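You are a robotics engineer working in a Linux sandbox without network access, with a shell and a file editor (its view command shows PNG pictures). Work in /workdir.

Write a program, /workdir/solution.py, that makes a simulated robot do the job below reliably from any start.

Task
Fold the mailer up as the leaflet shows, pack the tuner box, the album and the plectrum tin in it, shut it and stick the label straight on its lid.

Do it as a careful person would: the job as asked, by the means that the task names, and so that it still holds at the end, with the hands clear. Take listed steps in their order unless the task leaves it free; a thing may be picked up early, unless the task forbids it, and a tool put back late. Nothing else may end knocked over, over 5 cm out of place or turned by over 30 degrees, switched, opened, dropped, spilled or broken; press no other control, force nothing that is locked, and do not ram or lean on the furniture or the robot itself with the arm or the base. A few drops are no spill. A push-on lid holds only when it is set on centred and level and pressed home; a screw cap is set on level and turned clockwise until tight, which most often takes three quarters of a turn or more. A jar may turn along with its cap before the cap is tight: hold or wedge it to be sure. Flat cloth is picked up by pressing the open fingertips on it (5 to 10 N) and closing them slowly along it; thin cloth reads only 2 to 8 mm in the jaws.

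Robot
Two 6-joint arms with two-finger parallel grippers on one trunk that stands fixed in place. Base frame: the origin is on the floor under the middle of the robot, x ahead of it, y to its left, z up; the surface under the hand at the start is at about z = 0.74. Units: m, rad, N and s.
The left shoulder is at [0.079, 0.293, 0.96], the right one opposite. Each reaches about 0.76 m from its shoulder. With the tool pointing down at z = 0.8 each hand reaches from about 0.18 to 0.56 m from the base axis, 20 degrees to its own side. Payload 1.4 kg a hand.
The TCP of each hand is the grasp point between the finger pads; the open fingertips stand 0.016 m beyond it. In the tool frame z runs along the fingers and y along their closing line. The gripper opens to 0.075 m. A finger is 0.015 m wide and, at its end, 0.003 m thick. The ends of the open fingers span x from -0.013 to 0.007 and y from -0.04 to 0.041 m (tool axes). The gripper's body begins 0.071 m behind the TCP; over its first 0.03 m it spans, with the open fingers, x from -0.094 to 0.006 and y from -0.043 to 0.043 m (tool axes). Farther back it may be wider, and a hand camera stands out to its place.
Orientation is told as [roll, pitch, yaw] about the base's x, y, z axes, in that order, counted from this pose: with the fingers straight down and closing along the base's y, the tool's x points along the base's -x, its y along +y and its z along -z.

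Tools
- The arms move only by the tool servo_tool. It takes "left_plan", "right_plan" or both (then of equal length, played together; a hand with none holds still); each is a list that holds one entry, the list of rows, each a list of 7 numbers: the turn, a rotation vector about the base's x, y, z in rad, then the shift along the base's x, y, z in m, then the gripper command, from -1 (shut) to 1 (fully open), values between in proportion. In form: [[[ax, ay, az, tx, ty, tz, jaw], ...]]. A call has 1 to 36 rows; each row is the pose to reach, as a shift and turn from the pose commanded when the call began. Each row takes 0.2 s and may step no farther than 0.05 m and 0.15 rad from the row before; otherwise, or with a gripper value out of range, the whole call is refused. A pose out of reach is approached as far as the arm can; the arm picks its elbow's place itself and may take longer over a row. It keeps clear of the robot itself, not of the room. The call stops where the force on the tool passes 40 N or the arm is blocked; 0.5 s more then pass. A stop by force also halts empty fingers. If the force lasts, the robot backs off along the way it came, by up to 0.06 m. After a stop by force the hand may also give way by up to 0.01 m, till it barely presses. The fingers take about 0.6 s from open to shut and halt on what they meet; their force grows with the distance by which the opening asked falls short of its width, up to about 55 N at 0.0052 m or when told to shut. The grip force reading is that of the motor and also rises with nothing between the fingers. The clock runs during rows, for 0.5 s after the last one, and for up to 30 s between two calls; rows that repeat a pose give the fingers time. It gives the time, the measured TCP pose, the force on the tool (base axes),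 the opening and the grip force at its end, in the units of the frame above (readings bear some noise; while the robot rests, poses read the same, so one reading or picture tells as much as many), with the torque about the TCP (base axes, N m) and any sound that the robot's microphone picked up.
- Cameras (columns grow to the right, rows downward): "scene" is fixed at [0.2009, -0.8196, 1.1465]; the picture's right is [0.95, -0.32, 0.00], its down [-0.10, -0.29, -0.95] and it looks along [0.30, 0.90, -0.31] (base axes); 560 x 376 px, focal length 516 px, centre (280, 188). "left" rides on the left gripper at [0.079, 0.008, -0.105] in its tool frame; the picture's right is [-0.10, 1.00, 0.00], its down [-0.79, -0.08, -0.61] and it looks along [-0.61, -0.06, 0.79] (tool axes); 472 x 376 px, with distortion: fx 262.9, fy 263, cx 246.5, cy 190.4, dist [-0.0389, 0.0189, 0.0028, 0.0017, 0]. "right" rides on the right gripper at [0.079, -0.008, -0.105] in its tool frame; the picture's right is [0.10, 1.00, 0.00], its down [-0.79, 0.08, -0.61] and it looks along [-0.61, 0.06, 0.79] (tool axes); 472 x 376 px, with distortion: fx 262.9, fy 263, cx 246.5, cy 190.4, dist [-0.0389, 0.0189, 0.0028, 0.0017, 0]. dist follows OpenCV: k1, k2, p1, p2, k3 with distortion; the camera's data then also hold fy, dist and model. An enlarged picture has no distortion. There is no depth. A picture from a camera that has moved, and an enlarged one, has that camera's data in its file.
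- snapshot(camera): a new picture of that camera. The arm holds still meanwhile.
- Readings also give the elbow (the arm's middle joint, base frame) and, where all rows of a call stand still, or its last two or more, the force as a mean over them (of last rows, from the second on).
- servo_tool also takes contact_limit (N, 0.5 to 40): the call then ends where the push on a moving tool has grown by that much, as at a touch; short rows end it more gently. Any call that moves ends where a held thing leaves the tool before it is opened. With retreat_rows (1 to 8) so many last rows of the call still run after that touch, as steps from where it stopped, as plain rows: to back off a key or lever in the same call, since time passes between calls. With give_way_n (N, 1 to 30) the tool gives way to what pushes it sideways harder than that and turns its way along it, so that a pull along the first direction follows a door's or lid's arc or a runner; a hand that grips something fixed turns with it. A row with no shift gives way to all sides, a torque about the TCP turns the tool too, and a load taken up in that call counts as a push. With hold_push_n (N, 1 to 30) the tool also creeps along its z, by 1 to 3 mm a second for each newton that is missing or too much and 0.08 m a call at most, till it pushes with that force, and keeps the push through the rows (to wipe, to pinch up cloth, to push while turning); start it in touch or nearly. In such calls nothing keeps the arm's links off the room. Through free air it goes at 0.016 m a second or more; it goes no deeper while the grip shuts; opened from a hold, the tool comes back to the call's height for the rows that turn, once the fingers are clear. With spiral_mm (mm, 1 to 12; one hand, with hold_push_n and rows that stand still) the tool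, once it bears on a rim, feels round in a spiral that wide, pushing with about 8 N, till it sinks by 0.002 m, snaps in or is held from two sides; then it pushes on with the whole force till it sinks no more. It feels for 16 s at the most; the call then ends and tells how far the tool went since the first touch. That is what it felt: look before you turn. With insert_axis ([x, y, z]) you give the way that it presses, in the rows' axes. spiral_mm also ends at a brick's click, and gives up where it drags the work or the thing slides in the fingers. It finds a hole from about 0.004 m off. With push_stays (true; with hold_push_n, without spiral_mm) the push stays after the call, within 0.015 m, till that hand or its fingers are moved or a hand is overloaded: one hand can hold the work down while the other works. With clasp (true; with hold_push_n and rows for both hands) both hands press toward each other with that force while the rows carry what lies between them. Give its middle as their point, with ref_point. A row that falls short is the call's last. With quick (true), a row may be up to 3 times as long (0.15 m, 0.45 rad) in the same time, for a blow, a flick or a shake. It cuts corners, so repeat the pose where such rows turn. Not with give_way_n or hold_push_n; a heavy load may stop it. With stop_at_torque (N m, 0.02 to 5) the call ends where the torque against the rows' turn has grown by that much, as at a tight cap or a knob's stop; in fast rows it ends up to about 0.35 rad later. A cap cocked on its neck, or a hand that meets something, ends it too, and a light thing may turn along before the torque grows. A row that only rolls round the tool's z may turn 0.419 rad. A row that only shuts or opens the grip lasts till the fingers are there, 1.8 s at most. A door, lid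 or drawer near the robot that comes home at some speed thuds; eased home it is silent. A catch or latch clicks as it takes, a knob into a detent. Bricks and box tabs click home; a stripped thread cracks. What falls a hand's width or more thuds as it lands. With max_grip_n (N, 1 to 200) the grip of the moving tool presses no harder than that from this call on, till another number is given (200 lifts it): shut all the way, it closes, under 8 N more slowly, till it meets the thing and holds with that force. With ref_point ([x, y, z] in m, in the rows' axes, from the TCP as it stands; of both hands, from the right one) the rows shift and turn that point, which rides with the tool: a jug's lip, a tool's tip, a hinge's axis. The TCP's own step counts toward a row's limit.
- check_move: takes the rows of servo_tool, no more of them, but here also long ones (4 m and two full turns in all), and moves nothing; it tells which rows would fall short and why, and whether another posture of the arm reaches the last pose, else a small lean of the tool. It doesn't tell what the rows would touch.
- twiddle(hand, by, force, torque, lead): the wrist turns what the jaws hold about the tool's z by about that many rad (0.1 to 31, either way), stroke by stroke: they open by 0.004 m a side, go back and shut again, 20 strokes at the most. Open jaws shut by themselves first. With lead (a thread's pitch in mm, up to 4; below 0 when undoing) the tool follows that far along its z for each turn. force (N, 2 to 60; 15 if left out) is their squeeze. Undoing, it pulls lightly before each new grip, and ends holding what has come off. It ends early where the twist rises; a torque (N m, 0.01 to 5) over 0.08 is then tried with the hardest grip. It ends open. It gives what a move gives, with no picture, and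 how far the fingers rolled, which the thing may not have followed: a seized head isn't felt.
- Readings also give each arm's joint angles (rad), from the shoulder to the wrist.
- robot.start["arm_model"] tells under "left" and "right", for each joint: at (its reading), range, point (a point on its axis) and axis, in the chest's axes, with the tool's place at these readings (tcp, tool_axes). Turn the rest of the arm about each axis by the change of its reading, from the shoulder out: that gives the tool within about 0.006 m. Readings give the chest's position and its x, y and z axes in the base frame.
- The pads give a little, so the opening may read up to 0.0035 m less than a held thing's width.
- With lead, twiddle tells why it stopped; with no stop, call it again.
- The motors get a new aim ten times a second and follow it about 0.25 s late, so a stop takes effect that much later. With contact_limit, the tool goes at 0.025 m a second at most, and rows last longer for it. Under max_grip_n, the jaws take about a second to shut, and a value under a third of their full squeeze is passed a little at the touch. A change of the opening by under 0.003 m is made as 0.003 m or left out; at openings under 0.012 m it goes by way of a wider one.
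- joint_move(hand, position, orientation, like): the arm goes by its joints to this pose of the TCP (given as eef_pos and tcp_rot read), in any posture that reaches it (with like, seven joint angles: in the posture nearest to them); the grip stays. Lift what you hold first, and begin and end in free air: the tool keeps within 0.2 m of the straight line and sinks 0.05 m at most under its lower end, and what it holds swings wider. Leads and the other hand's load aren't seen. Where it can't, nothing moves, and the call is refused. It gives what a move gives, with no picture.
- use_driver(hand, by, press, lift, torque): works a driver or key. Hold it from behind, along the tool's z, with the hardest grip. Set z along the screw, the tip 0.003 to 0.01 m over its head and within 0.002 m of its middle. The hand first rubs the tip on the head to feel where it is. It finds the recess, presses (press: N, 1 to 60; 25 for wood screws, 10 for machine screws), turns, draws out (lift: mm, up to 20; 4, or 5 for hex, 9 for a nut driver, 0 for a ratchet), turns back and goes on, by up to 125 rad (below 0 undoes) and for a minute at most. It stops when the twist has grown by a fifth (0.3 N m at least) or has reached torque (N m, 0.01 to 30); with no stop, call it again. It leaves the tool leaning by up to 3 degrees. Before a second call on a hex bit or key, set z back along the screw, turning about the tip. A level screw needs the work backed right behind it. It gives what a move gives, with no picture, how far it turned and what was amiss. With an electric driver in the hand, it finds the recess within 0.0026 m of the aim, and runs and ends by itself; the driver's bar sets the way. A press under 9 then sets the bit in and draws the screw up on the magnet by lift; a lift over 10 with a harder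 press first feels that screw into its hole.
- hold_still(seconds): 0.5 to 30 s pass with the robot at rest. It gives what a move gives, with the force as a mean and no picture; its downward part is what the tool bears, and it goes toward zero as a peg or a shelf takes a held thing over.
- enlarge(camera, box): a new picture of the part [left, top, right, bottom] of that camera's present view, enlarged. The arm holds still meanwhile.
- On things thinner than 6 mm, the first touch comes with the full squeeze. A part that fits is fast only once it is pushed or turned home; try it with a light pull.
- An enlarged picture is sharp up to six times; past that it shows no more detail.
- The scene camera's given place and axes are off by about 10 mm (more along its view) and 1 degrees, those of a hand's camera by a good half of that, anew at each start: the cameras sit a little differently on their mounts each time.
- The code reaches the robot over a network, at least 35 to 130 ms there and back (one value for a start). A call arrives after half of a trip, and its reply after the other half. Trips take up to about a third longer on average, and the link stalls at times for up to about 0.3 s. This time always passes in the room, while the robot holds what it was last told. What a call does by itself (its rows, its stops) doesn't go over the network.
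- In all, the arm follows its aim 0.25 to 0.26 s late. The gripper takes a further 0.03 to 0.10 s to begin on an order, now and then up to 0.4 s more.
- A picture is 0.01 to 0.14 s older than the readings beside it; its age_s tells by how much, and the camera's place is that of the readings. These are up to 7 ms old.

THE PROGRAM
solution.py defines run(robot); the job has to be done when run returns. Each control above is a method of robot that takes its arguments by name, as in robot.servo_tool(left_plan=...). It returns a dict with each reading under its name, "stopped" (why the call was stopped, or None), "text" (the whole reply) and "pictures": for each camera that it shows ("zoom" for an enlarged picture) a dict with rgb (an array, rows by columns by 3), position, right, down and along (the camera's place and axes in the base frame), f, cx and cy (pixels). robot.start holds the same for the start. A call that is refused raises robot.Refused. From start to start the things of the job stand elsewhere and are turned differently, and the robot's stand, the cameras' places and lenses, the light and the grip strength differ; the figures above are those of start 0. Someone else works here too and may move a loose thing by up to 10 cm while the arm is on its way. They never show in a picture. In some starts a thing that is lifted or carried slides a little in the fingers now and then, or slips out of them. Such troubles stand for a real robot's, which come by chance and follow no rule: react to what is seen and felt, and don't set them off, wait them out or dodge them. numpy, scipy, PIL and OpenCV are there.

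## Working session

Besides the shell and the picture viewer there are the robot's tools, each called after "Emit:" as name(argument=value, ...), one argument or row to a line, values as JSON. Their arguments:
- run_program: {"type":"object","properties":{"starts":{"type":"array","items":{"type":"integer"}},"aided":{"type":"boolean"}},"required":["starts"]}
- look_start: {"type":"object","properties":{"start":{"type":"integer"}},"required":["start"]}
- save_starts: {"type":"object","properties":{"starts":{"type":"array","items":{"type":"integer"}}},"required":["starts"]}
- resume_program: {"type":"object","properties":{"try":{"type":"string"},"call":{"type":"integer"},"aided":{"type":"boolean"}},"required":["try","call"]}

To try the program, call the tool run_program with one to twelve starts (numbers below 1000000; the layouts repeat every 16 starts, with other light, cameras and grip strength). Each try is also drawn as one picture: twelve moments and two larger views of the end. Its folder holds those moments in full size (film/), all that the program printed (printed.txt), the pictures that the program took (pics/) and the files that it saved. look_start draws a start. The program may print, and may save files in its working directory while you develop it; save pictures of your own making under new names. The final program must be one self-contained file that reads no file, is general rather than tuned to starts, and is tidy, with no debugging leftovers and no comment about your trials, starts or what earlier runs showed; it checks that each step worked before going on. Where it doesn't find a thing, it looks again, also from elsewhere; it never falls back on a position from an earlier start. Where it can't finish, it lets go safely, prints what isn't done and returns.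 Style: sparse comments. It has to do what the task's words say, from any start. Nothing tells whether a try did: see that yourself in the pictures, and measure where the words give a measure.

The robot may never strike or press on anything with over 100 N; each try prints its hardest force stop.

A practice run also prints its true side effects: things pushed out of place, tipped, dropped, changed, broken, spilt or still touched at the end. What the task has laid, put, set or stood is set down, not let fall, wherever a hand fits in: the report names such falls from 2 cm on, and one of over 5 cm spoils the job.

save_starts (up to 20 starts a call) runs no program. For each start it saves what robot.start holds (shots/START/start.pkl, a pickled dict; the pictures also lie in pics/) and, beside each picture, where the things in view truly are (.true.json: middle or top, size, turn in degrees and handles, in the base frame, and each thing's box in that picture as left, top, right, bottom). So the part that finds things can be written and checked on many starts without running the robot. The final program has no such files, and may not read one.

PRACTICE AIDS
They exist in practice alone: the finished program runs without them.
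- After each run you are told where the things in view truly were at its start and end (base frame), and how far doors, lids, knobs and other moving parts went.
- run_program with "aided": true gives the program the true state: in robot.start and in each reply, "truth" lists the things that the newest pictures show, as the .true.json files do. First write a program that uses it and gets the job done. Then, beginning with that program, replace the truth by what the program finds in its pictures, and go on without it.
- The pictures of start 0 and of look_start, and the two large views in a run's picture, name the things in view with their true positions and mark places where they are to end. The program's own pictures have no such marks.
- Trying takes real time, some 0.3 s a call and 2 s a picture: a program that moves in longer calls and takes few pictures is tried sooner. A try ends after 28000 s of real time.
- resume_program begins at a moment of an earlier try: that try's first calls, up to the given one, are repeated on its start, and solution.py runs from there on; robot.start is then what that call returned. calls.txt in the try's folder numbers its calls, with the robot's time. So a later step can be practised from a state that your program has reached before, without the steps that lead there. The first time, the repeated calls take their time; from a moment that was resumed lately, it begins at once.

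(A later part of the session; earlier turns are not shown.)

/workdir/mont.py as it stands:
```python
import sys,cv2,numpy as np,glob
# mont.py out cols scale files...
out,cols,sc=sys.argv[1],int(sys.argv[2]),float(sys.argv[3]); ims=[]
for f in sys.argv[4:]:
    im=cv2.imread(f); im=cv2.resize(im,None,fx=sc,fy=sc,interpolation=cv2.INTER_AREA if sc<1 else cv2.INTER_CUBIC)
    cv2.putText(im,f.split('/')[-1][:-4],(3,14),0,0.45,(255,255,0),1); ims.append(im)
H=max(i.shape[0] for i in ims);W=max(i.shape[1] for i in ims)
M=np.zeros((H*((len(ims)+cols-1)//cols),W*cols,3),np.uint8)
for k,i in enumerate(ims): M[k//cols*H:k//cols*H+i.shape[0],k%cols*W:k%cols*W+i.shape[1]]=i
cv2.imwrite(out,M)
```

```bash
cd /workdir && cat srcs && wc -l src/*.py exp/*.py && cat src/base.py src/motion.py
```

```text
src/base.py src/motion.py src/vision.py src/world.py src/dev.py
   78 src/base.py
   34 src/dev.py
  198 src/motion.py
  267 src/vision.py
  151 src/world.py
   17 exp/e1.py
   18 exp/e2.py
   20 exp/e3.py
   18 exp/e4.py
   28 exp/e5.py
   12 exp/e6.py
   11 exp/e7.py
   35 exp/e8.py
   12 exp/e9.py
  899 total
import numpy as np
import cv2
from scipy.spatial.transform import Rotation as Rot
from scipy.optimize import least_squares

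X, Y, Z = np.eye(3)
DOWN = np.diag([-1.0, 1.0, -1.0])
D = np.pi / 180


def rv(v):
    return cv2.Rodrigues(np.asarray(v, float))[0]


def logr(R):
    return Rot.from_matrix(R).as_rotvec()


def unit(v):
    v = np.asarray(v, float)
    return v / np.linalg.norm(v)


def pose(R, p):
    T = np.eye(4)
    T[:3, :3], T[:3, 3] = R, p
    return T


def inv(T):
    return pose(T[:3, :3].T, -T[:3, :3].T @ T[:3, 3])


def app(T, P):
    return np.asarray(P, float) @ T[:3, :3].T + T[:3, 3]


def turn(axis, point, angle):
    R = rv(np.asarray(axis, float) * angle)
    return pose(R, np.asarray(point, float) - R @ point)


class Chain:
    """Forward and inverse kinematics of one arm."""

    def __init__(self, model, chest):
        self.idx = [i for i, a in enumerate(model["axis"]) if np.linalg.norm(a) > 0.5]
        self.axis = [unit(model["axis"][i]) for i in self.idx]
        self.point = [np.array(model["point"][i]) + chest for i in self.idx]
        self.q0 = np.array(model["at"])[self.idx]
        self.lo, self.hi = np.array(model["range"])[self.idx].T
        U, _, V = np.linalg.svd(np.array(model["tool_axes"]).T)
        self.T0 = pose(U @ V, np.array(model["tcp"]) + chest)

    def fk(self, q, jac=False):
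        T, axes, points = np.eye(4), [], []
        for a, p, d in zip(self.axis, self.point, q - self.q0):
            axes.append(T[:3, :3] @ a)
            points.append(app(T, p))
            T = T @ turn(a, p, d)
        T = T @ self.T0
        if not jac:
            return T
        axes, points = np.array(axes), np.array(points)
        return T, np.vstack([np.cross(axes, T[:3, 3] - points).T, axes.T]), points

    def ik(self, T, q=None, margin=0.03):
        q = (self.q0 if q is None else q).copy()
        w = np.array([1, 1, 1, 0.2, 0.2, 0.2])
        for _ in range(60):
            F, J, _ = self.fk(q, True)
            e = w * np.r_[T[:3, 3] - F[:3, 3], logr(T[:3, :3] @ F[:3, :3].T)]
            if np.linalg.norm(e) < 2e-5:
                break
            J = J * w[:, None]
            dq = np.linalg.solve(J.T @ J + (1e-5 + 0.02 * np.linalg.norm(e)) * np.eye(6), J.T @ e)
            q = np.clip(q + dq / max(1, np.abs(dq).max() / 0.4), self.lo + margin, self.hi - margin)
        return q, np.linalg.norm(e)


SIDES = ("left", "right")
LAG = np.array([0.006, 0.028, 0.019, 0.025, 0.021, 0.020])  # rad a joint trails by friction
KP = np.array([80.0, 80.0, 80.0, 10.0, 10.0, 10.0])  # N m / rad
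SAG = np.array([0, 0, 0.14, 0.33, 0.06, 0]) * D  # rad / N m
LASH = np.array([0.13, 0.1, 0.06, 0.1, 0.12, 0.25]) * D
TIP = 0.016
NO_PUSH = np.zeros(3)


def tool(z, x, p):
    """Fingertip pose at p with the fingers along z and the camera's side toward x."""
    z = unit(z)
    x = unit(np.asarray(x, float) - z * np.dot(x, z))
    return pose(np.c_[x, np.cross(z, x), z], p)


def shift(T, d):
    return pose(T[:3, :3], T[:3, 3] + d)


def blend(A, B, t):
    w = logr(B[:3, :3] @ A[:3, :3].T)
    return pose(rv(w * t) @ A[:3, :3], A[:3, 3] + t * (B[:3, 3] - A[:3, 3]))


def gap(A, B):
    return np.linalg.norm(A[:3, 3] - B[:3, 3]), np.linalg.norm(logr(A[:3, :3] @ B[:3, :3].T))


TO_TIP = pose(np.eye(3), [0, 0, TIP])


class Arm:
    """One arm. Poses are those of the fingertips; at and goal are true ones, cmd is the motors' own."""

    def __init__(self, name, start):
        self.name = name
        self.side = 1 if name == "left" else -1
        self.chain = Chain(start["arm_model"][name], np.array(start["chest position"]))
        self.chain.T0 = self.chain.T0 @ TO_TIP
        self.zero = np.zeros(6)  # joint zero errors
        self.mount = np.zeros(6)  # camera mount error
        self.lead = np.zeros(6)  # how far each joint's friction is taken up, -1 to 1
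        self.read(start)
        self.opening = self.width
        self.rebase()

    def bend(self, q, lead):
        """What sag and backlash add to the joint readings."""
        T, J, p = self.chain.fk(q, True)
        masses = [(1.0, (p[2] + p[3]) / 2, 3), (0.5, p[4], 4), (0.4, p[5], 5), (0.7, app(T, [-0.04, 0, -0.12]), 6)]
        load = [sum(m * 9.8 * np.cross(c - p[j], -Z) @ J[3:, j] for m, c, k in masses if k > j) for j in range(6)]
        return SAG * load - LASH * np.clip(lead, -1, 1)

    def read(self, r):
        R = Rot.from_euler("xyz", r[self.name + "_tcp_rot"]).as_matrix() @ DOWN
        self.reported = pose(R, r[self.name + "_eef_pos"]) @ TO_TIP
        q = np.array(r[self.name + "_joint angles"])[self.chain.idx]
        self.q_motor = self.chain.ik(self.reported, q, 0)[0]
        self.q = self.q_motor + self.zero + self.bend(self.q_motor, self.lead)
        self.at = self.chain.fk(self.q)
        self.force = np.array(r[self.name + "_ft_force"])
        self.width = r[self.name + "_width"]

    def rebase(self):
        self.cmd, self.goal, self.q_goal = self.reported, self.at, self.q
        self.lead, self.push = np.zeros(6), NO_PUSH

    def rest(self, keep_turn=True):
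        """Takes the place where the tips have met something as the goal."""
        self.goal = pose((self.goal if keep_turn else self.at)[:3, :3], self.at[:3, 3])
        self.q_goal, self.lead = self.chain.ik(self.goal, self.q)[0], np.zeros(6)

    def command(self, T, push):
        """The command that brings the tips to T, allowing for friction and for the push wanted."""
        q, _ = self.chain.ik(T, self.q_goal)
        self.lead = np.clip(self.lead + (q - self.q_goal) / 0.003, -1, 1)
        self.goal, self.q_goal, self.push = T, q, push
        return self.aim()

    def aim(self):
        J = self.chain.fk(self.q_goal, True)[1]
        q = self.q_goal - self.zero - self.bend(self.q_goal, self.lead) + LAG * self.lead + J[:3].T @ self.push / KP
        return self.chain.fk(np.clip(q, self.chain.lo + 0.015, self.chain.hi - 0.015))

    def correction(self):
        e = np.clip(self.q_goal - self.q, -0.03, 0.03)
        ahead = self.lead * LAG
        new = np.where(e * ahead > 0, ahead + e, np.sign(e) * LAG * 0.8)
        self.lead = np.where(np.abs(e) > [0.0012, 0.002, 0.002, 0.004, 0.004, 0.008], new, ahead) / LAG
        return self.aim()

    def solids(self, q=None, width=None):
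        """Convex pieces that make up the hand, then those of the arm."""
        T, _, p = self.chain.fk(self.q if q is None else q, True)
        hand = [app(T, s) for s in hand_solids(self.width if width is None else width)]
        links = [(p[0] - 0.03 * Z, p[1], 0.05), (p[1], p[2], 0.045), (p[2], p[3], 0.045), (p[3], p[4], 0.042), (p[4], p[5], 0.04)]
        return hand, [np.vstack([a + r * BALL, b + r * BALL]) for a, b, r in links]


def slab(x0, x1, y0, y1, z):
    return [(x, y, z) for x in (x0, x1) for y in (y0, y1)]


BALL = np.array([unit(np.subtract(p, 1)) for p in np.ndindex(3, 3, 3) if p != (1, 1, 1)])
FINGER = [(0, -0.006, 0.003), (-0.027, -0.031, 0.008), (-0.051, -0.052, 0.018), (-0.067, -0.094, 0.026), (-0.085, -0.094, 0.029)]


def hand_solids(width):
    out = []
    for s in (-1, 1):
        cuts = [slab(x, 0.006, s * width / 2, s * (width / 2 + t), z) for z, x, t in FINGER]
        out += [a + b for a, b in zip(cuts, cuts[1:])]
    half = max(0.046, width / 2 + 0.03)
    out.append(slab(-0.098, 0.006, -half, half, -0.085) + slab(-0.098, 0.006, -0.046, 0.046, -0.11))
    out.append(slab(-0.095, -0.014, -0.03, 0.03, -0.11) + slab(-0.075, -0.014, -0.03, 0.03, -0.17))
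    out.append(slab(-0.02, 0.11, -0.02, 0.02, -0.115) + slab(-0.02, 0.11, -0.02, 0.02, -0.15))
    return [np.array(s) for s in out]


class Way:
    """A waypoint: pose, jaw opening and push on the surroundings; None keeps the last."""

    def __init__(self, T=None, opening=None, push=None, speed=0.03):
        self.T, self.opening, self.push, self.speed = T, opening, push, speed


class Body:
    """Both arms, moved by waypoints."""

    def __init__(self, robot):
        self.robot = robot
        self.arms = {h: Arm(h, robot.start) for h in SIDES}
        self.left, self.right = self.arms["left"], self.arms["right"]
        self.reply = robot.start

    def send(self, rows, **options):
        count = len(next(iter(rows.values())))
        for a in range(0, count, 36):
            plans = {}
            for h, part in rows.items():
                arm, part = self.arms[h], part[a:a + 36]
                C = arm.cmd @ inv(TO_TIP)
                plans[h + "_plan"] = [[
                    [*map(float, logr(T[:3, :3] @ C[:3, :3].T)), *map(float, (T @ inv(TO_TIP) - C)[:3, 3]),
                     float(np.clip(w / 0.0375 - 1, -1, 1))] for T, w in part]]
                arm.cmd = part[-1][0]
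            self.reply = self.robot.servo_tool(**plans, **options)
            for arm in self.arms.values():
                arm.read(self.reply)
            if self.reply["stopped"] or "out of reach" in self.reply["text"]:
                for h in rows:
                    self.arms[h].rebase()
                return False
        return True

    def play(self, rows, **options):
        """Sends commands, with rows put in where a step would be too long."""
        last = {h: self.arms[h].cmd for h in rows}
        out = {h: [] for h in rows}
        for i in range(len(next(iter(rows.values())))):
            steps = [gap(last[h] @ inv(TO_TIP), rows[h][i][0] @ inv(TO_TIP)) for h in rows]
            n = int(max(max(d / 0.047, a / 0.14) for d, a in steps)) + 1
            for h in rows:
                T, w = rows[h][i]
                out[h] += [(blend(last[h], T, (k + 1) / n), w) for k in range(n)]
                last[h] = T
        return self.send(out, **options)

    def move(self, ways, hold=0, **options):
        """ways maps arms to waypoints; the arms' n-th waypoints are reached together."""
        ways = {a: w if isinstance(w, list) else [w] for a, w in ways.items()}
        rows = {a.name: [] for a in ways}
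        for i in range(max(map(len, ways.values()))):
            legs, n = {}, 1
            for a, ws in ways.items():
                w = ws[i] if i < len(ws) else Way()
                T = a.goal if w.T is None else w.T
                push = a.push if w.push is None else np.asarray(w.push, float)
                d, ang = gap(a.goal, T)
                n = max(n, int(np.ceil(max(d / w.speed, ang / 0.12, np.linalg.norm(push - a.push) / 3) - 1e-6)))
                a.opening = a.opening if w.opening is None else w.opening
                legs[a] = (a.goal, T, a.push, push)
            for a, (A, B, f, g) in legs.items():
                for t in np.arange(1, n + 1) / n:
                    rows[a.name].append((a.command(blend(A, B, t), f + t * (g - f)), a.opening))
        for h in rows:
            rows[h] += rows[h][-1:] * hold
        return self.play(rows, **options)

    def settle(self, *arms, tol=0.0012, tries=3):
        for _ in range(tries):
            off = [a for a in arms if gap(a.at, a.goal)[0] > tol]
            if not off:
                break
            self.play({a.name: [(a.correction(), a.opening)] for a in off})
```

```bash
cd /workdir && cat src/vision.py src/world.py src/dev.py
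```

```text
THICK = 0.003
MID = THICK / 2
TABLE = 0.74


def mirrored(half):
    return half + [(u, -v) for u, v in half[::-1]]


def blank_panels():
    """name: (parent, hinge point, hinge axis, outline) of the flat blank, in mm; u runs to the lid, v left."""
    P = {
        "floor": (None, (0, 0), (1, 0), mirrored([(-66.5, 108), (66.5, 108)])),
        "front": ("floor", (-66.5, 0), (0, 1), mirrored([(-119, 3), (-123, 9), (-129, 10.5), (-129, 105), (-66.5, 105)])),
        "back": ("floor", (66.5, 0), (0, -1), mirrored([(66.5, 105), (129.5, 105)])),
        "lid": ("back", (129.5, 0), (0, -1), mirrored([(129.5, 97), (259, 97)])),
        "tuck": ("lid", (259, 0), (0, -1), mirrored([(259, 92), (301, 91.5), (308.5, 89.5), (314, 84), (316, 77)])),
    }
    ear = [(68.5, 105), (68.5, 160), (71, 165), (76, 167), (107, 167), (125.5, 144), (127.5, 105)]
    wing = [(132.5, 97), (137, 112), (149, 127), (165, 140), (185, 150), (233, 150), (251, 97)]
    for s, n in ((1, "l"), (-1, "r")):
        def side(points, k=1):
            return [(k * u, s * v) for u, v in points]
        P["outer_" + n] = ("floor", (0, 108 * s), (s, 0), side([(-66.5, 108), (-66.5, 171.2), (66.5, 171.2), (66.5, 108)]))
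        P["top_" + n] = ("outer_" + n, (0, 171.2 * s), (s, 0), side([(-63, 171.2), (-63, 178), (63, 178), (63, 171.2)]))
        P["inner_" + n] = ("top_" + n, (0, 178 * s), (s, 0), side([(-62, 178), (-60.5, 240), (60.5, 240), (62, 178)]))
        P["fear_" + n] = ("front", (-98, 105 * s), (s, 0), side(ear, -1))
        P["bear_" + n] = ("back", (98, 105 * s), (s, 0), side(ear))
        P["wing_" + n] = ("lid", (193, 97 * s), (s, 0), side(wing))
    return {n: (p, np.array([*h, MID * 1000]) / 1000, unit([*a, 0]), np.array(o) / 1000) for n, (p, h, a, o) in P.items()}


PANELS = blank_panels()
SLOTS = [np.array([(a * 19.3, b * 99.5), (a * 47.7, b * 99.5), (a * 47.7, b * 104), (a * 19.3, b * 104)]) / 1000
         for a in (-1, 1) for b in (-1, 1)]


def panel_poses(angles):
    out = {}
    for n, (parent, point, axis, _) in PANELS.items():
        out[n] = np.eye(4) if parent is None else out[parent] @ turn(axis, point, angles.get(n, 0.0))
    return out


def inside(poly, pts):
    a, b = poly[:, None], np.roll(poly, -1, 0)[:, None]
    x, y = pts[None, :, 0], pts[None, :, 1]
    cross = (a[..., 1] > y) != (b[..., 1] > y)
    at = a[..., 0] + (y - a[..., 1]) * (b[..., 0] - a[..., 0]) / (b[..., 1] - a[..., 1] + 1e-12)
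    return (cross & (x < at)).sum(0) % 2 == 1


def cut_edges(step=0.005):
    """Points along the cut edges: panel, place, direction along the edge, direction away from the card."""
    rows = []
    loops = [(n, p[3], 1) for n, p in PANELS.items()] + [("floor", s, -1) for s in SLOTS]
    for n, poly, sense in loops:
        for a, b in zip(poly, np.roll(poly, -1, 0)):
            t = unit(b - a)
            out = np.array([t[1], -t[0]])
            out = out * sense * (-1 if inside(poly, ((a + b) / 2 + 1e-4 * out)[None])[0] else 1)
            k = max(1, round(np.linalg.norm(b - a) / step))
            pts = a + (b - a) * ((np.arange(k) + 0.5) / k)[:, None]
            if sense > 0:
                pts = pts[~np.any([inside(p[3], pts + 0.0006 * out) for p in PANELS.values()], 0)]
            rows += [(n, [*p, MID], [*t, 0], [*out, 0]) for p in pts]
    return [np.array(c) for c in zip(*rows)]


EDGE_PANEL, EDGE_AT, EDGE_ALONG, EDGE_OUT = cut_edges()


class View:
    """A picture with its camera; T is the camera's pose as the robot reports it."""

    def __init__(self, pic):
        self.rgb = np.asarray(pic["rgb"])
        U, _, V = np.linalg.svd(np.array([pic["right"], pic["down"], pic["along"]]).T)
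        self.T = pose(U @ V, pic["position"])
        self.f = np.array([pic["f"], pic.get("fy", pic["f"])])
        self.c = np.array([pic["cx"], pic["cy"]]) - 0.5
        self.dist = np.array(pic.get("dist", [0.0] * 5), float)
        self.size = np.array(self.rgb.shape[1::-1])
        im = cv2.GaussianBlur(self.rgb.astype(np.float32), (0, 0), 0.6)
        self.im = im
        self.yellow = np.minimum(im[..., 0], im[..., 1] * 1.25) - 1.6 * im[..., 2]
        self.blocked = np.zeros(self.rgb.shape[:2], np.uint8)

    def project(self, Q):
        """Pixels of points given in the camera's frame."""
        p = Q[..., :2] / np.maximum(Q[..., 2:], 1e-3)
        x, y = p[..., 0], p[..., 1]
        k1, k2, p1, p2, _ = self.dist
        r = np.minimum(x * x + y * y, 2.5)
        g = 1 + k1 * r + k2 * r * r
        p = np.stack([x * g + 2 * p1 * x * y + p2 * (r + 2 * x * x), y * g + p1 * (r + 2 * y * y) + 2 * p2 * x * y], -1)
        return p * self.f + self.c

    def rays(self, px):
        K = np.array([[self.f[0], 0, self.c[0]], [0, self.f[1], self.c[1]], [0, 0, 1]])
        p = cv2.undistortPoints(np.asarray(px, float).reshape(-1, 1, 2), K, self.dist).reshape(-1, 2)
        return np.c_[p, np.ones(len(p))]

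    def sample(self, im, px):
        px = np.asarray(px, np.float32)
        grid = px if px.ndim == 3 else px[None]
        out = cv2.remap(im, grid[..., 0], grid[..., 1], cv2.INTER_LINEAR, borderMode=cv2.BORDER_REPLICATE)
        return out if px.ndim == 3 else out[0]

    def free(self, px, margin=3):
        ok = np.all((px > margin) & (px < self.size - 1 - margin), -1)
        return ok & (self.sample(self.blocked, np.clip(px, -9, 999)) == 0)


def visible_edges(view, C, angles):
    """Edge points of the faces turned to a camera, for C = the mailer's pose in that camera's frame."""
    poses = {n: C @ T for n, T in panel_poses(angles).items()}
    at = EDGE_AT.copy()
    Q, keep = np.zeros_like(at), np.ones(len(at), bool)
    along, out = np.zeros_like(at), np.zeros_like(at)
    for n, T in poses.items():
        m = EDGE_PANEL == n
        eye = inv(T)[:3, 3]
        at[m, 2] += MID * np.sign(eye[2] - MID)
        Q[m], along[m], out[m] = app(T, at[m]), EDGE_ALONG[m] @ T[:3, :3].T, EDGE_OUT[m] @ T[:3, :3].T
        keep[m] = abs(eye[2] - MID) > 0.12 * np.linalg.norm(Q[m], axis=1)
    px = view.project(Q)
    keep &= (Q[:, 2] > 0.03) & view.free(px)
    for n, T in poses.items():
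        eye, q = inv(T)[:3, 3], app(inv(T), Q)
        t = (MID - eye[2]) / (q[:, 2] - eye[2] + 1e-12)
        hit = (t > 0) & ((1 - t) * np.linalg.norm(Q, axis=1) > 0.002) & (EDGE_PANEL != n)
        keep &= ~(hit & inside(PANELS[n][3], (eye + t[:, None] * (q - eye))[:, :2]))
    t = view.project(Q + 1e-4 * along) - px
    normal = np.c_[t[:, 1], -t[:, 0]] / (np.linalg.norm(t, axis=1)[:, None] + 1e-12)
    normal *= np.sign(np.sum(normal * (view.project(Q + 1e-4 * out) - px), 1))[:, None]
    return EDGE_PANEL[keep], at[keep], px[keep], normal[keep]


def find_steps(view, px, normal, reach):
    """Along each normal, the nearest clear step from card to something else."""
    s = np.arange(-reach - 2, reach + 2.01, 0.5)
    line = px[:, None] + s[None, :, None] * normal[:, None]
    y = view.sample(view.yellow, line)
    drop = (y[:, :-4] - y[:, 4:]) / (np.maximum(y[:, :-4], 0) + 25) * (y[:, :-4] > 12)
    slope = (y[:, :-4] - y[:, 4:]) * (drop > 0.2) * view.free(line[:, 2:-2], 1)
    s = s[2:-2]
    k = np.clip(np.argmax(slope * np.exp(-0.5 * (s / (0.6 * reach)) ** 2), 1), 1, len(s) - 2)
    i = np.arange(len(px))
    for _ in range(3):
        k = np.clip(k + (slope[i, k + 1] > slope[i, k]) - (slope[i, k - 1] > slope[i, k]), 1, len(s) - 2)
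    a, b, c = slope[i, k - 1], slope[i, k], slope[i, k + 1]
    sub = np.clip(0.25 * (c - a) / np.maximum(2 * b - a - c, 1e-6), -0.5, 0.5)
    return px + (s[k] + sub)[:, None] * normal, b > 0


def nudge(T, x):
    return T @ pose(rv(x[3:6]), x[:3])


def place_edges(names, at, angles):
    poses, P = panel_poses(angles), np.zeros_like(at)
    for n in set(names):
        P[names == n] = app(poses[n], at[names == n])
    return P


def fit_view(view, C0, angles, reaches=(24, 14, 8, 5, 3), sigma=(0.02, 0.08)):
    """The mailer's pose in one camera's frame, its covariance and the share of edges found."""
    x, scale = np.zeros(6), np.repeat(sigma, 3)
    for reach in reaches:
        names, at, px, normal = visible_edges(view, nudge(C0, x), angles)
        if len(px) < 30:
            return C0, np.diag(scale ** 2), 0.0
        seen, ok = find_steps(view, px, normal, reach)
        P, seen, normal = place_edges(names[ok], at[ok], angles), seen[ok], normal[ok]

        def res(x):
            return np.r_[np.sum((view.project(app(nudge(C0, x), P)) - seen) * normal, 1), x / scale]
        r = least_squares(res, x, loss="cauchy", f_scale=reach / 5, x_scale=scale, max_nfev=15)
        x = r.x
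    return nudge(C0, x), 4 * np.linalg.inv(r.jac.T @ r.jac + np.diag(scale ** -2.0)), np.sum(np.abs(r.fun[:-6]) < 1) / len(px)


def card_mask(view):
    r, g, b = np.moveaxis(view.im, 2, 0)
    warm = (r > 60) & (r > 0.9 * g) & (g > 0.55 * r) & (b < 0.8 * g) & (view.blocked == 0)
    if warm.sum() < 500:
        return warm, warm
    ratio = np.clip(b / (g + 1), 0, 1)
    cut = cv2.threshold((ratio[warm] * 255).astype(np.uint8), 0, 1, cv2.THRESH_OTSU)[0] / 255
    card = warm & (ratio < np.clip(cut, 0.3, 0.52))
    return card, warm & ~card


def find_blank(view, step=0.004):
    """Coarse pose of the flat blank on the table, by matching its shape against the yellow."""
    x, y = np.meshgrid(np.arange(-0.1, 1.05, step), np.arange(-0.7, 0.6, step), indexing="ij")
    Q = app(inv(view.T), np.stack([x, y, 0 * x + TABLE + THICK], -1))
    px = view.project(Q)
    card, table = card_mask(view)
    seen = view.free(px) & (Q[..., 2] > 0.05) & (np.linalg.norm(Q[..., :2], axis=-1) < 1.3 * Q[..., 2])
    votes = (view.sample(card.astype(np.float32) - table, px) * seen).astype(np.float32)
    n, best = int(0.34 / step), (-np.inf, None)
    for yaw in np.arange(-60, 61, 3) * D:
        R, shape = rv(Z * yaw), np.zeros((2 * n + 1, 2 * n + 1), np.float32)
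        for p in PANELS.values():
            cv2.fillPoly(shape, [np.round(((p[3] @ R[:2, :2].T)[:, ::-1] / step + n) * 16).astype(np.int32)], 1, shift=4)
        score = cv2.matchTemplate(votes, shape, cv2.TM_CCORR)
        i, j = np.unravel_index(score.argmax(), score.shape)
        if score[i, j] > best[0]:
            best = score[i, j], pose(R, [x[i + n, 0], y[0, j + n], TABLE])
    return best[1]


FINGER_OUTLINE = np.array([[5.6, 18.5, -54], [5.3, 7.8, -27.7], [5, 3.3, -0.6], [5, 0.5, 0], [-7.3, 0.5, 0], [-32.7, 1.2, -30]]) / 1000


def finger_edges(view, camera, width, reach):
    """The fingers' silhouettes: model points, where they are seen and the normals there."""
    P, along = [], []
    for s in (-1, 1):
        W = (FINGER_OUTLINE + [0, width / 2, 0]) * [1, s, 1]
        for a, b, n in zip(W, W[1:], (10, 12, 2, 4, 14)):
            P.append(a + (b - a) * ((np.arange(n) + 0.5) / n)[:, None])
            along.append(np.tile(unit(b - a) * s, (n, 1)))
    P, along, C = np.vstack(P), np.vstack(along), inv(camera)
    px = view.project(app(C, P))
    t = view.project(app(C, P + 1e-4 * along)) - px
    normal = np.c_[-t[:, 1], t[:, 0]] / np.linalg.norm(t, axis=1)[:, None]
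    s = np.arange(-reach - 1.5, reach + 1.51, 0.5)
    y = view.sample(view.im.mean(2), px[:, None] + s[None, :, None] * normal[:, None])
    slope = y[:, 4:] - y[:, :-4]
    slope, s = slope * (slope > 0.25 * y[:, 4:]), s[2:-2]
    i, k = np.arange(len(px)), np.clip(slope.argmax(1), 1, len(s) - 2)
    a, b, c = slope[i, k - 1], slope[i, k], slope[i, k + 1]
    sub = np.clip(0.25 * (c - a) / np.maximum(2 * b - a - c, 1e-6), -0.5, 0.5)
    return P[b > 8], (px + (s[k] + sub)[:, None] * normal)[b > 8], normal[b > 8]


MOUNT_SIGMA = np.array([0.0035, 0.0035, 0.006, 0.007, 0.007, 0.007])


def fit_mount(views):
    """The hand camera's mount error, from where the open fingers appear in its pictures."""
    x = np.zeros(6)
    for reach in (16, 10, 5, 3, 2):
        found = [(v, *finger_edges(v, nudge(v.on_hand, x), v.width, reach)) for v in views]

        def res(x):
            e = [np.sum((v.project(app(inv(nudge(v.on_hand, x)), P)) - seen) * n, 1) for v, P, seen, n in found]
            return np.r_[np.concatenate(e) * 2 / np.sqrt(len(views)), x / MOUNT_SIGMA]
        x = least_squares(res, x, loss="cauchy", f_scale=reach / 2.5, x_scale=MOUNT_SIGMA).x
    return x


def block(view, solids, grow=4):
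    """Marks the pixels that these convex pieces hide."""
    mask = np.zeros_like(view.blocked)
    for S in solids:
        Q = app(inv(view.T), S)
        Q = Q[Q[:, 2] > 0.02]
        if len(Q) > 2:
            cv2.fillConvexPoly(mask, cv2.convexHull(np.clip(view.project(Q), -3000, 3000).astype(np.int32)), 1)
    view.blocked |= cv2.dilate(mask, np.ones((2 * grow + 1,) * 2, np.uint8))


class Failed(Exception):
    """A step could not be done."""


STAND = np.array(slab(-0.12, 0.15, -0.42, 0.42, 0.835) + slab(-0.12, 0.15, -0.42, 0.42, 0.895))


class World(Body):
    """The robot with its cameras and what it knows of the mailer."""

    def __init__(self, robot):
        super().__init__(robot)
        self.M = None  # the mailer's floor on the table
        self.angles = {}
        self.scene_fix = np.zeros(6)
        self.scene = None

    def picture(self, camera, box=None):
        r = self.robot.snapshot(camera=camera) if box is None else self.robot.enlarge(camera=camera, box=box)
        view = View(next(iter(r["pictures"].values())))
        view.arm = self.arms.get(camera)
        view.nominal = view.T
        if view.arm:
            view.on_hand, view.width = inv(view.arm.reported) @ view.T, view.arm.width
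            view.q = view.arm.q - view.arm.zero
        self.place_view(view)
        return view

    def place_view(self, view):
        arm = view.arm
        view.T = arm.chain.fk(view.q + arm.zero) @ nudge(view.on_hand, arm.mount) if arm else nudge(view.nominal, self.scene_fix)
        view.blocked[:] = 0
        for a in self.arms.values():
            hand, links = a.solids()
            block(view, hand[:-2] if a is arm else hand + links, 5)
        if not arm:
            block(view, [STAND])

    def scene_zoom(self, points, margin=0.02):
        """An enlarged scene picture that takes in these points."""
        full = self.scene
        Q = app(inv(nudge(full.nominal, self.scene_fix)), np.array(points))
        px = full.project(Q)
        half = np.ptp(px, axis=0) / 2 + margin / Q[:, 2].mean() * full.f[0]
        half = min(max(np.max(half / full.size), 0.085), 0.5) * full.size
        mid = np.clip((px.max(0) + px.min(0)) / 2, half, full.size - half)
        if half[0] > 0.45 * full.size[0]:
            return self.picture("scene")
        return self.picture("scene", [int(v) for v in (*(mid - half), *(mid + half))])

    def corners(self, names=PANELS):
        poses = panel_poses(self.angles)
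        return np.vstack([app(self.M @ poses[n], np.c_[PANELS[n][3], np.full(len(PANELS[n][3]), MID)]) for n in names])

    def calibrate(self, sights):
        """Joint zero errors of both arms and the blank's place, from hand pictures of the flat blank."""
        M0 = self.M

        def unpack(x):
            return nudge(M0, [x[0], x[1], x[2], 0, 0, x[3]]), {self.left: x[4:10], self.right: x[10:16]}

        weights = []
        for view, C, cov in sights:
            tip = app(inv(C) @ inv(view.on_hand), [0, 0, -0.1])
            G = np.block([[np.eye(3), np.cross(np.eye(3), tip)], [np.zeros((3, 3)), np.eye(3)]])
            noise = G @ np.diag([0.0008] * 3 + [0.003] * 3) ** 2 @ G.T
            weights.append(np.linalg.cholesky(np.linalg.inv(cov + noise)).T)
        scale = np.r_[0.05, 0.05, 0.001, 0.2, [0.025] * 12, [0.004] * 6]

        def mount(arm, x):
            turned = x[16:19] if arm is self.left else x[19:22]
            m = arm.mount + np.r_[0, 0, 0, turned]
            m[:3] -= np.cross(turned, [0, 0, 0.13])
            return m

        def res(x):
            M, zero = unpack(x)
            e = []
            for (view, C, _), W in zip(sights, weights):
                T = view.arm.chain.fk(view.q + zero[view.arm]) @ nudge(view.on_hand, mount(view.arm, x))
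                E = inv(C) @ inv(T) @ M
                e.append(W @ np.r_[E[:3, 3], logr(E[:3, :3])])
            return np.r_[np.concatenate(e), x / scale]
        r = least_squares(res, np.zeros(22), loss="soft_l1", x_scale=scale)
        self.M, zero = unpack(r.x)
        return zero, {a: mount(a, r.x) for a in zero}, np.median(np.abs(r.fun[:-22]))

    def survey(self):
        """Finds the blank and calibrates the arms and cameras on it."""
        L, R = self.left, self.right
        self.scene = self.picture("scene")
        self.move({a: Way(self.home(a), 0.075) for a in (L, R)})
        sights, views = [], {L: [], R: []}
        for a in (R, L):
            self.move({a: Way(tool([-0.25, -0.25 * a.side, -1], [-1, 0.35 * a.side, 0], [0.35, 0.04 * a.side, 0.93]))})
            views[a].append(self.picture(a.name))
            view = views[a][0]
            a.mount = fit_mount(views[a])
            self.place_view(view)
            C, cov, share = fit_view(view, inv(view.T) @ find_blank(view), {})
            if share > 0.4:
                sights.append((view, C, cov))
            self.move({a: Way(self.home(a))})
        if not sights:
            raise Failed("the blank was not found")
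        M = sights[0][0].T @ sights[0][1]
        self.M = pose(rv(Z * np.arctan2(M[1, 0], M[0, 0])), [*M[:2, 3], TABLE])
        for a in (R, L):
            s = a.side
            for z, x, p in (([0.1, -0.2, -1], [-1, 0.1, 0], [0.03, 0.10, 0.10]), ([0.3, -0.3, -1], [-0.1, 1, 0], [0.0, -0.03, 0.10]),
                            ([0.5, -0.6, -1], [0.4, 1, 0], [0.1, 0.02, 0.13]), ([0, -0.7, -1], [-1, 0.2, 0], [0.06, 0.03, 0.10]),
                            ([-0.1, 0.1, -1], [-0.5, -1, 0], [0.0, 0.16, 0.11])):
                flip = [1, s, 1]
                place = app(self.M, np.multiply(p, flip))
                place[:2] = max(place[0], 0.33), s * max(s * place[1], -0.05)
                T = tool(np.multiply(z, flip), np.multiply(x, flip), place)
                if a.chain.ik(T, margin=0.08)[1] > 1e-3:
                    continue
                self.move({a: Way(T)})
                view = self.picture(a.name)
                views[a].append(view)
                C, cov, share = fit_view(view, inv(view.T) @ self.M, {})
                if share < 0.5:
                    C, cov, share = fit_view(view, inv(view.T) @ find_blank(view), {})
                if share > 0.45:
                    sights.append((view, C, cov))
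            self.move({a: Way(self.home(a))})
            a.mount = fit_mount(views[a])
        zero, mount, self.misfit = self.calibrate(sights)
        for a in (L, R):
            a.zero, a.mount = zero[a], mount[a]
            a.read(self.reply)
            a.rest()
        self.calibrate_scene()
        self.shares = len(sights)

    def calibrate_scene(self):
        view = self.scene_zoom(self.corners(), 0.04)
        best = (0, None)
        for C0 in (inv(view.T) @ self.M, inv(view.T) @ find_blank(view)):
            C, _, share = fit_view(view, C0, {}, sigma=(0.03, 0.03))
            best = max(best, (share, C), key=lambda b: b[0])
        self.scene_share = best[0]
        if best[0] > 0.3:
            E = inv(view.nominal) @ self.M @ inv(best[1])
            self.scene_fix = np.r_[E[:3, 3], logr(E[:3, :3])]

    def home(self, a):
        return tool([0, 0, -1], [-1, 0.3 * a.side, 0], [0.33, 0.27 * a.side, 0.95])


import pickle
np.set_printoptions(suppress=True,linewidth=200)
_f=[]; LOG=[]
def log(*a):
    if not _f: _f.append(open('log.txt','w'))
    _f[0].write(' '.join(map(str,a))+'\n'); _f[0].flush()
def mshow(b,M,a,tag=''):
    f=lambda T:(app(inv(M),T[:3,3])*1000).round(1)
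    log(tag,a.name[0],'goal',f(a.goal),'at',f(a.at),'cmd',f(a.cmd).round(),'rot',(M[:3,:3].T@logr(a.at[:3,:3]@a.goal[:3,:3].T)/D).round(1),'F',(M[:3,:3].T@a.force).round(1),'w',a.width,b.reply['stopped'] or '',*[l for l in b.reply['text'].split('\n') if any(k in l.lower() for k in('sound','heard','click','thud','reach'))])
def snap(b,cam,box=None,tag=''):
    r=b.robot.snapshot(camera=cam) if box is None else b.robot.enlarge(camera=cam,box=list(box))
    LOG.append(dict(tag=tag,cam=cam,box=box,r=dict(b.reply,pictures=None),pic=r['pictures'],truth=r.get('truth')))
    pickle.dump(LOG[-1],open('shot%03d.pkl'%len(LOG),'wb'))
    if r.get('truth'): log('   ',tag,{''.join(w[0] if w!='wing' else 'g' for w in t['name'].split()[1:]):t['now'] for t in r['truth'] if abs(t.get('now',0))>0.5},[(t['centre'],t['yaw'],t['tilt']) for t in r['truth'] if t['name']=='mailer'])
    return r
_c=[]
def zoom(b,P,w=0.2,tag=''):
    if not _c: _c.append(b.robot.start['pictures'].get('scene') or b.robot.snapshot(camera='scene')['pictures']['scene'])
    c=_c[0]
    Q=np.array([c['right'],c['down'],c['along']])@(np.array(P)-c['position']); x,y=Q[:2]/Q[2]*c['f']+[c['cx'],c['cy']]
    a=min(w/Q[2]*c['f']/2,279); e=a*376/560
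    x=np.clip(x,a,560-a);y=np.clip(y,e,376-e)
    return snap(b,'scene',[int(x-a),int(y-e),int(x+a),int(y+e)],tag)
def truthM(t):
    t={x['name']:x for x in t}; m=t['mailer']
    return pose(rv(Z*(m['yaw']+90)*D),[*m['centre'][:2],0.74])
def ang(r,n):
    return next((t['now'] for t in r['truth'] if t['name']=='mailer '+n),None)

def dump_state(b,name):
    robot=b.robot; b.robot=None
    pickle.dump(b,open(name+'.state','wb')); b.robot=robot
```

```bash
cd /workdir && cat exp/e8.py exp/e9.py mk.sh last.sh lib.py; ls runs pics start0/pics
```

```text
def press(b,a,T,f):
    b.move({a:[Way(shift(T,0.015*Z)),Way(shift(T,-0.003*Z),speed=0.005)]})
    a.rebase0(); b.move({a:Way(push=-f*Z)})
def rebase0(a):
    a.goal=pose(a.goal[:3,:3],a.at[:3,3]); a.q_goal=a.chain.ik(a.goal,a.q)[0]; a.lead=np.zeros(6)
Arm.rebase0=rebase0
def trial(b,M,a,tilt,op,N,angs,out,edge,hinge,along,x,name,follow=0):
    R=M[:3,:3]; out=R@out; ax=np.cross(out,Z)
    T=tool(-Z*np.cos(tilt*D)-out*np.sin(tilt*D),R@x,[0,0,0]); y=T[:3,1]*np.sign(T[:3,1]@out)
    lead=-y*0.003 if op==0 else y*op/2
    E=M[:3,3]+out*edge+R@along
    T[:3,3]=E+out*0.008-lead+Z*0.001
    b.move({a:[Way(shift(a.goal,0.04*Z),push=NO_PUSH),Way(shift(T,0.08*Z),op),Way(shift(T,0.012*Z))]}); b.settle(a,tries=2,tol=0.002)
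    b.move({a:Way(shift(T,-0.002*Z),speed=0.004)}); a.rebase0(); mshow(b,M,a,name)
    b.move({a:Way(shift(a.goal,-0.008*out),push=-2*Z-3*out,speed=0.003)}); a.rebase0()
    b.move({a:Way(push=-2*Z-N*out)}); mshow(b,M,a); a.rebase0()
    T=a.goal; H=M[:3,3]+out*hinge
    P=E+0.02*Z-0.03*out
    for grp in angs:
        ws=[]
        for t in grp:
            G=turn(ax,H,t*D); c=T[:3,3]+lead; Rr=rv(ax*t*D*follow)
            ws.append(Way(pose(Rr@T[:3,:3],app(G,c)-Rr@lead),push=G[:3,:3]@(-N*out),speed=0.005))
        b.move({a:ws}); mshow(b,M,a,grp[-1])
        r=zoom(b,P,0.2)
    b.move({a:[Way(push=NO_PUSH),Way(shift(a.goal,0.02*out+0.02*Z))]},hold=3)
    return zoom(b,P,0.2,'released')
def run(robot):
    b=Body(robot); L,Rr=b.left,b.right
    M=truthM(robot.start['truth'])
    T=M@tool([0,-0.6,-1],[-0.1,1,0],[0.02,0.04,0.003])
    b.move({L:Way(shift(T,0.1*Z),0),Rr:Way(tool(-Z,-Y,[0.3,-0.15,0.9]))}); press(b,L,T,18); mshow(b,M,L)
    r=trial(b,M,Rr,25,0.03,8,[[1,2,3,5],[8,12,16,20]],-Y,0.240,0.108,[0,0,0],-X,'side'); M=truthM(r['truth'])
    r=trial(b,M,Rr,15,0,8,[[2,4,6,8],[12,16,20,25,30]],-X,0.129,0.0665,[0,-0.035,0],-Y,'front closed'); M=truthM(r['truth'])
    r=trial(b,M,Rr,14,0.04,8,[[2,4,6,8],[12,16,20,25,30]],-X,0.129,0.0665,[0,-0.035,0],-Y,'front open',0.3); M=truthM(r['truth'])
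def run(robot):
    b=World(robot); b.survey()
    log('M',b.M[:3,3].round(4),np.arctan2(b.M[1,0],b.M[0,0])/D-90,'misfit',b.misfit,b.shares,b.scene_share)
    for a in(b.left,b.right): log((a.zero/D).round(2),(a.mount*1000).round(1))
    log((b.scene_fix*1000).round(1))
    a=b.right
    for z,x,p in (([0,0,-1],-Y,[-0.05,-0.05,0]),([0,0.5,-1],-X,[0,-0.15,0])):
        T=b.M@tool(z,x,p)
        b.move({a:[Way(shift(T,0.1*Z),0),Way(shift(T,0.02*Z))]}); mshow(b,b.M,a); b.settle(a); mshow(b,b.M,a)
        b.move({a:Way(T,speed=0.004)}); mshow(b,b.M,a)
        v=b.picture('right'); C,cov,sh=fit_view(v,inv(v.T)@b.M,{},(8,5,3)); log('seen',sh,((inv(C)@inv(nudge(v.on_hand,a.mount)))[:3,3]*1000).round(1))
        b.move({a:Way(shift(T,0.1*Z))})
#!/bin/bash
cat "$@" > /workdir/solution.py; python3 -m py_compile /workdir/solution.py
#!/bin/bash
# last.sh cols scale [pattern] : log and montage of the newest run
R=${R:-$(ls -dt /workdir/runs/*/ | head -1)}; echo $R; [ -z "$Q" ] && cut -c1-${W:-260} $R/log.txt | tail -${N:-60}; tail -5 $R/printed.txt | cut -c1-300
python3 /workdir/mont.py /workdir/pics/m.png ${1:-3} ${2:-0.8} $(ls $R/pics/*.png | grep -v /000_ | grep -E "${3:-.}" | tail -${K:-12})
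import pickle,glob,os,sys,json
for _n in ('base','motion','vision','world'): exec(open(f'/workdir/src/{_n}.py').read())
np.set_printoptions(suppress=True,linewidth=200,precision=2)
def truthM(t):
    t={x['name']:x for x in t}; m=t['mailer']
    return pose(rv(Z*(m['yaw']+90)*D),[*m['centre'][:2],0.74])
def draw(view,C,angles,sc=1):
    im=cv2.resize(view.rgb[:,:,::-1],None,fx=sc,fy=sc,interpolation=cv2.INTER_CUBIC)
    n,at,px,nm=visible_edges(view,C,angles)
    for p in px: cv2.circle(im,tuple(np.round((p+0.5)*sc-0.5).astype(int).tolist()),1,(255,0,0),-1)
    return im
def mont(ims,cols,out='/workdir/pics/m.png'):
    H=max(i.shape[0] for i in ims);W=max(i.shape[1] for i in ims)
    M=np.zeros((H*((len(ims)+cols-1)//cols),W*cols,3),np.uint8)
    for k,i in enumerate(ims): M[k//cols*H:k//cols*H+i.shape[0],k%cols*W:k%cols*W+i.shape[1]]=i
    cv2.imwrite(out,M)
pics:
all0.png
all1.png
m.png

runs:
002_start0
003_start0
004_start0
005_start0
006_start0
006_start3
007_start0
008_start0
009_start0
010_start0
011_start0
012_start4
013_start13
013_start4

start0/pics:
000_left.json
000_left.png
000_right.json
000_right.png
000_scene.json
000_scene.png
```

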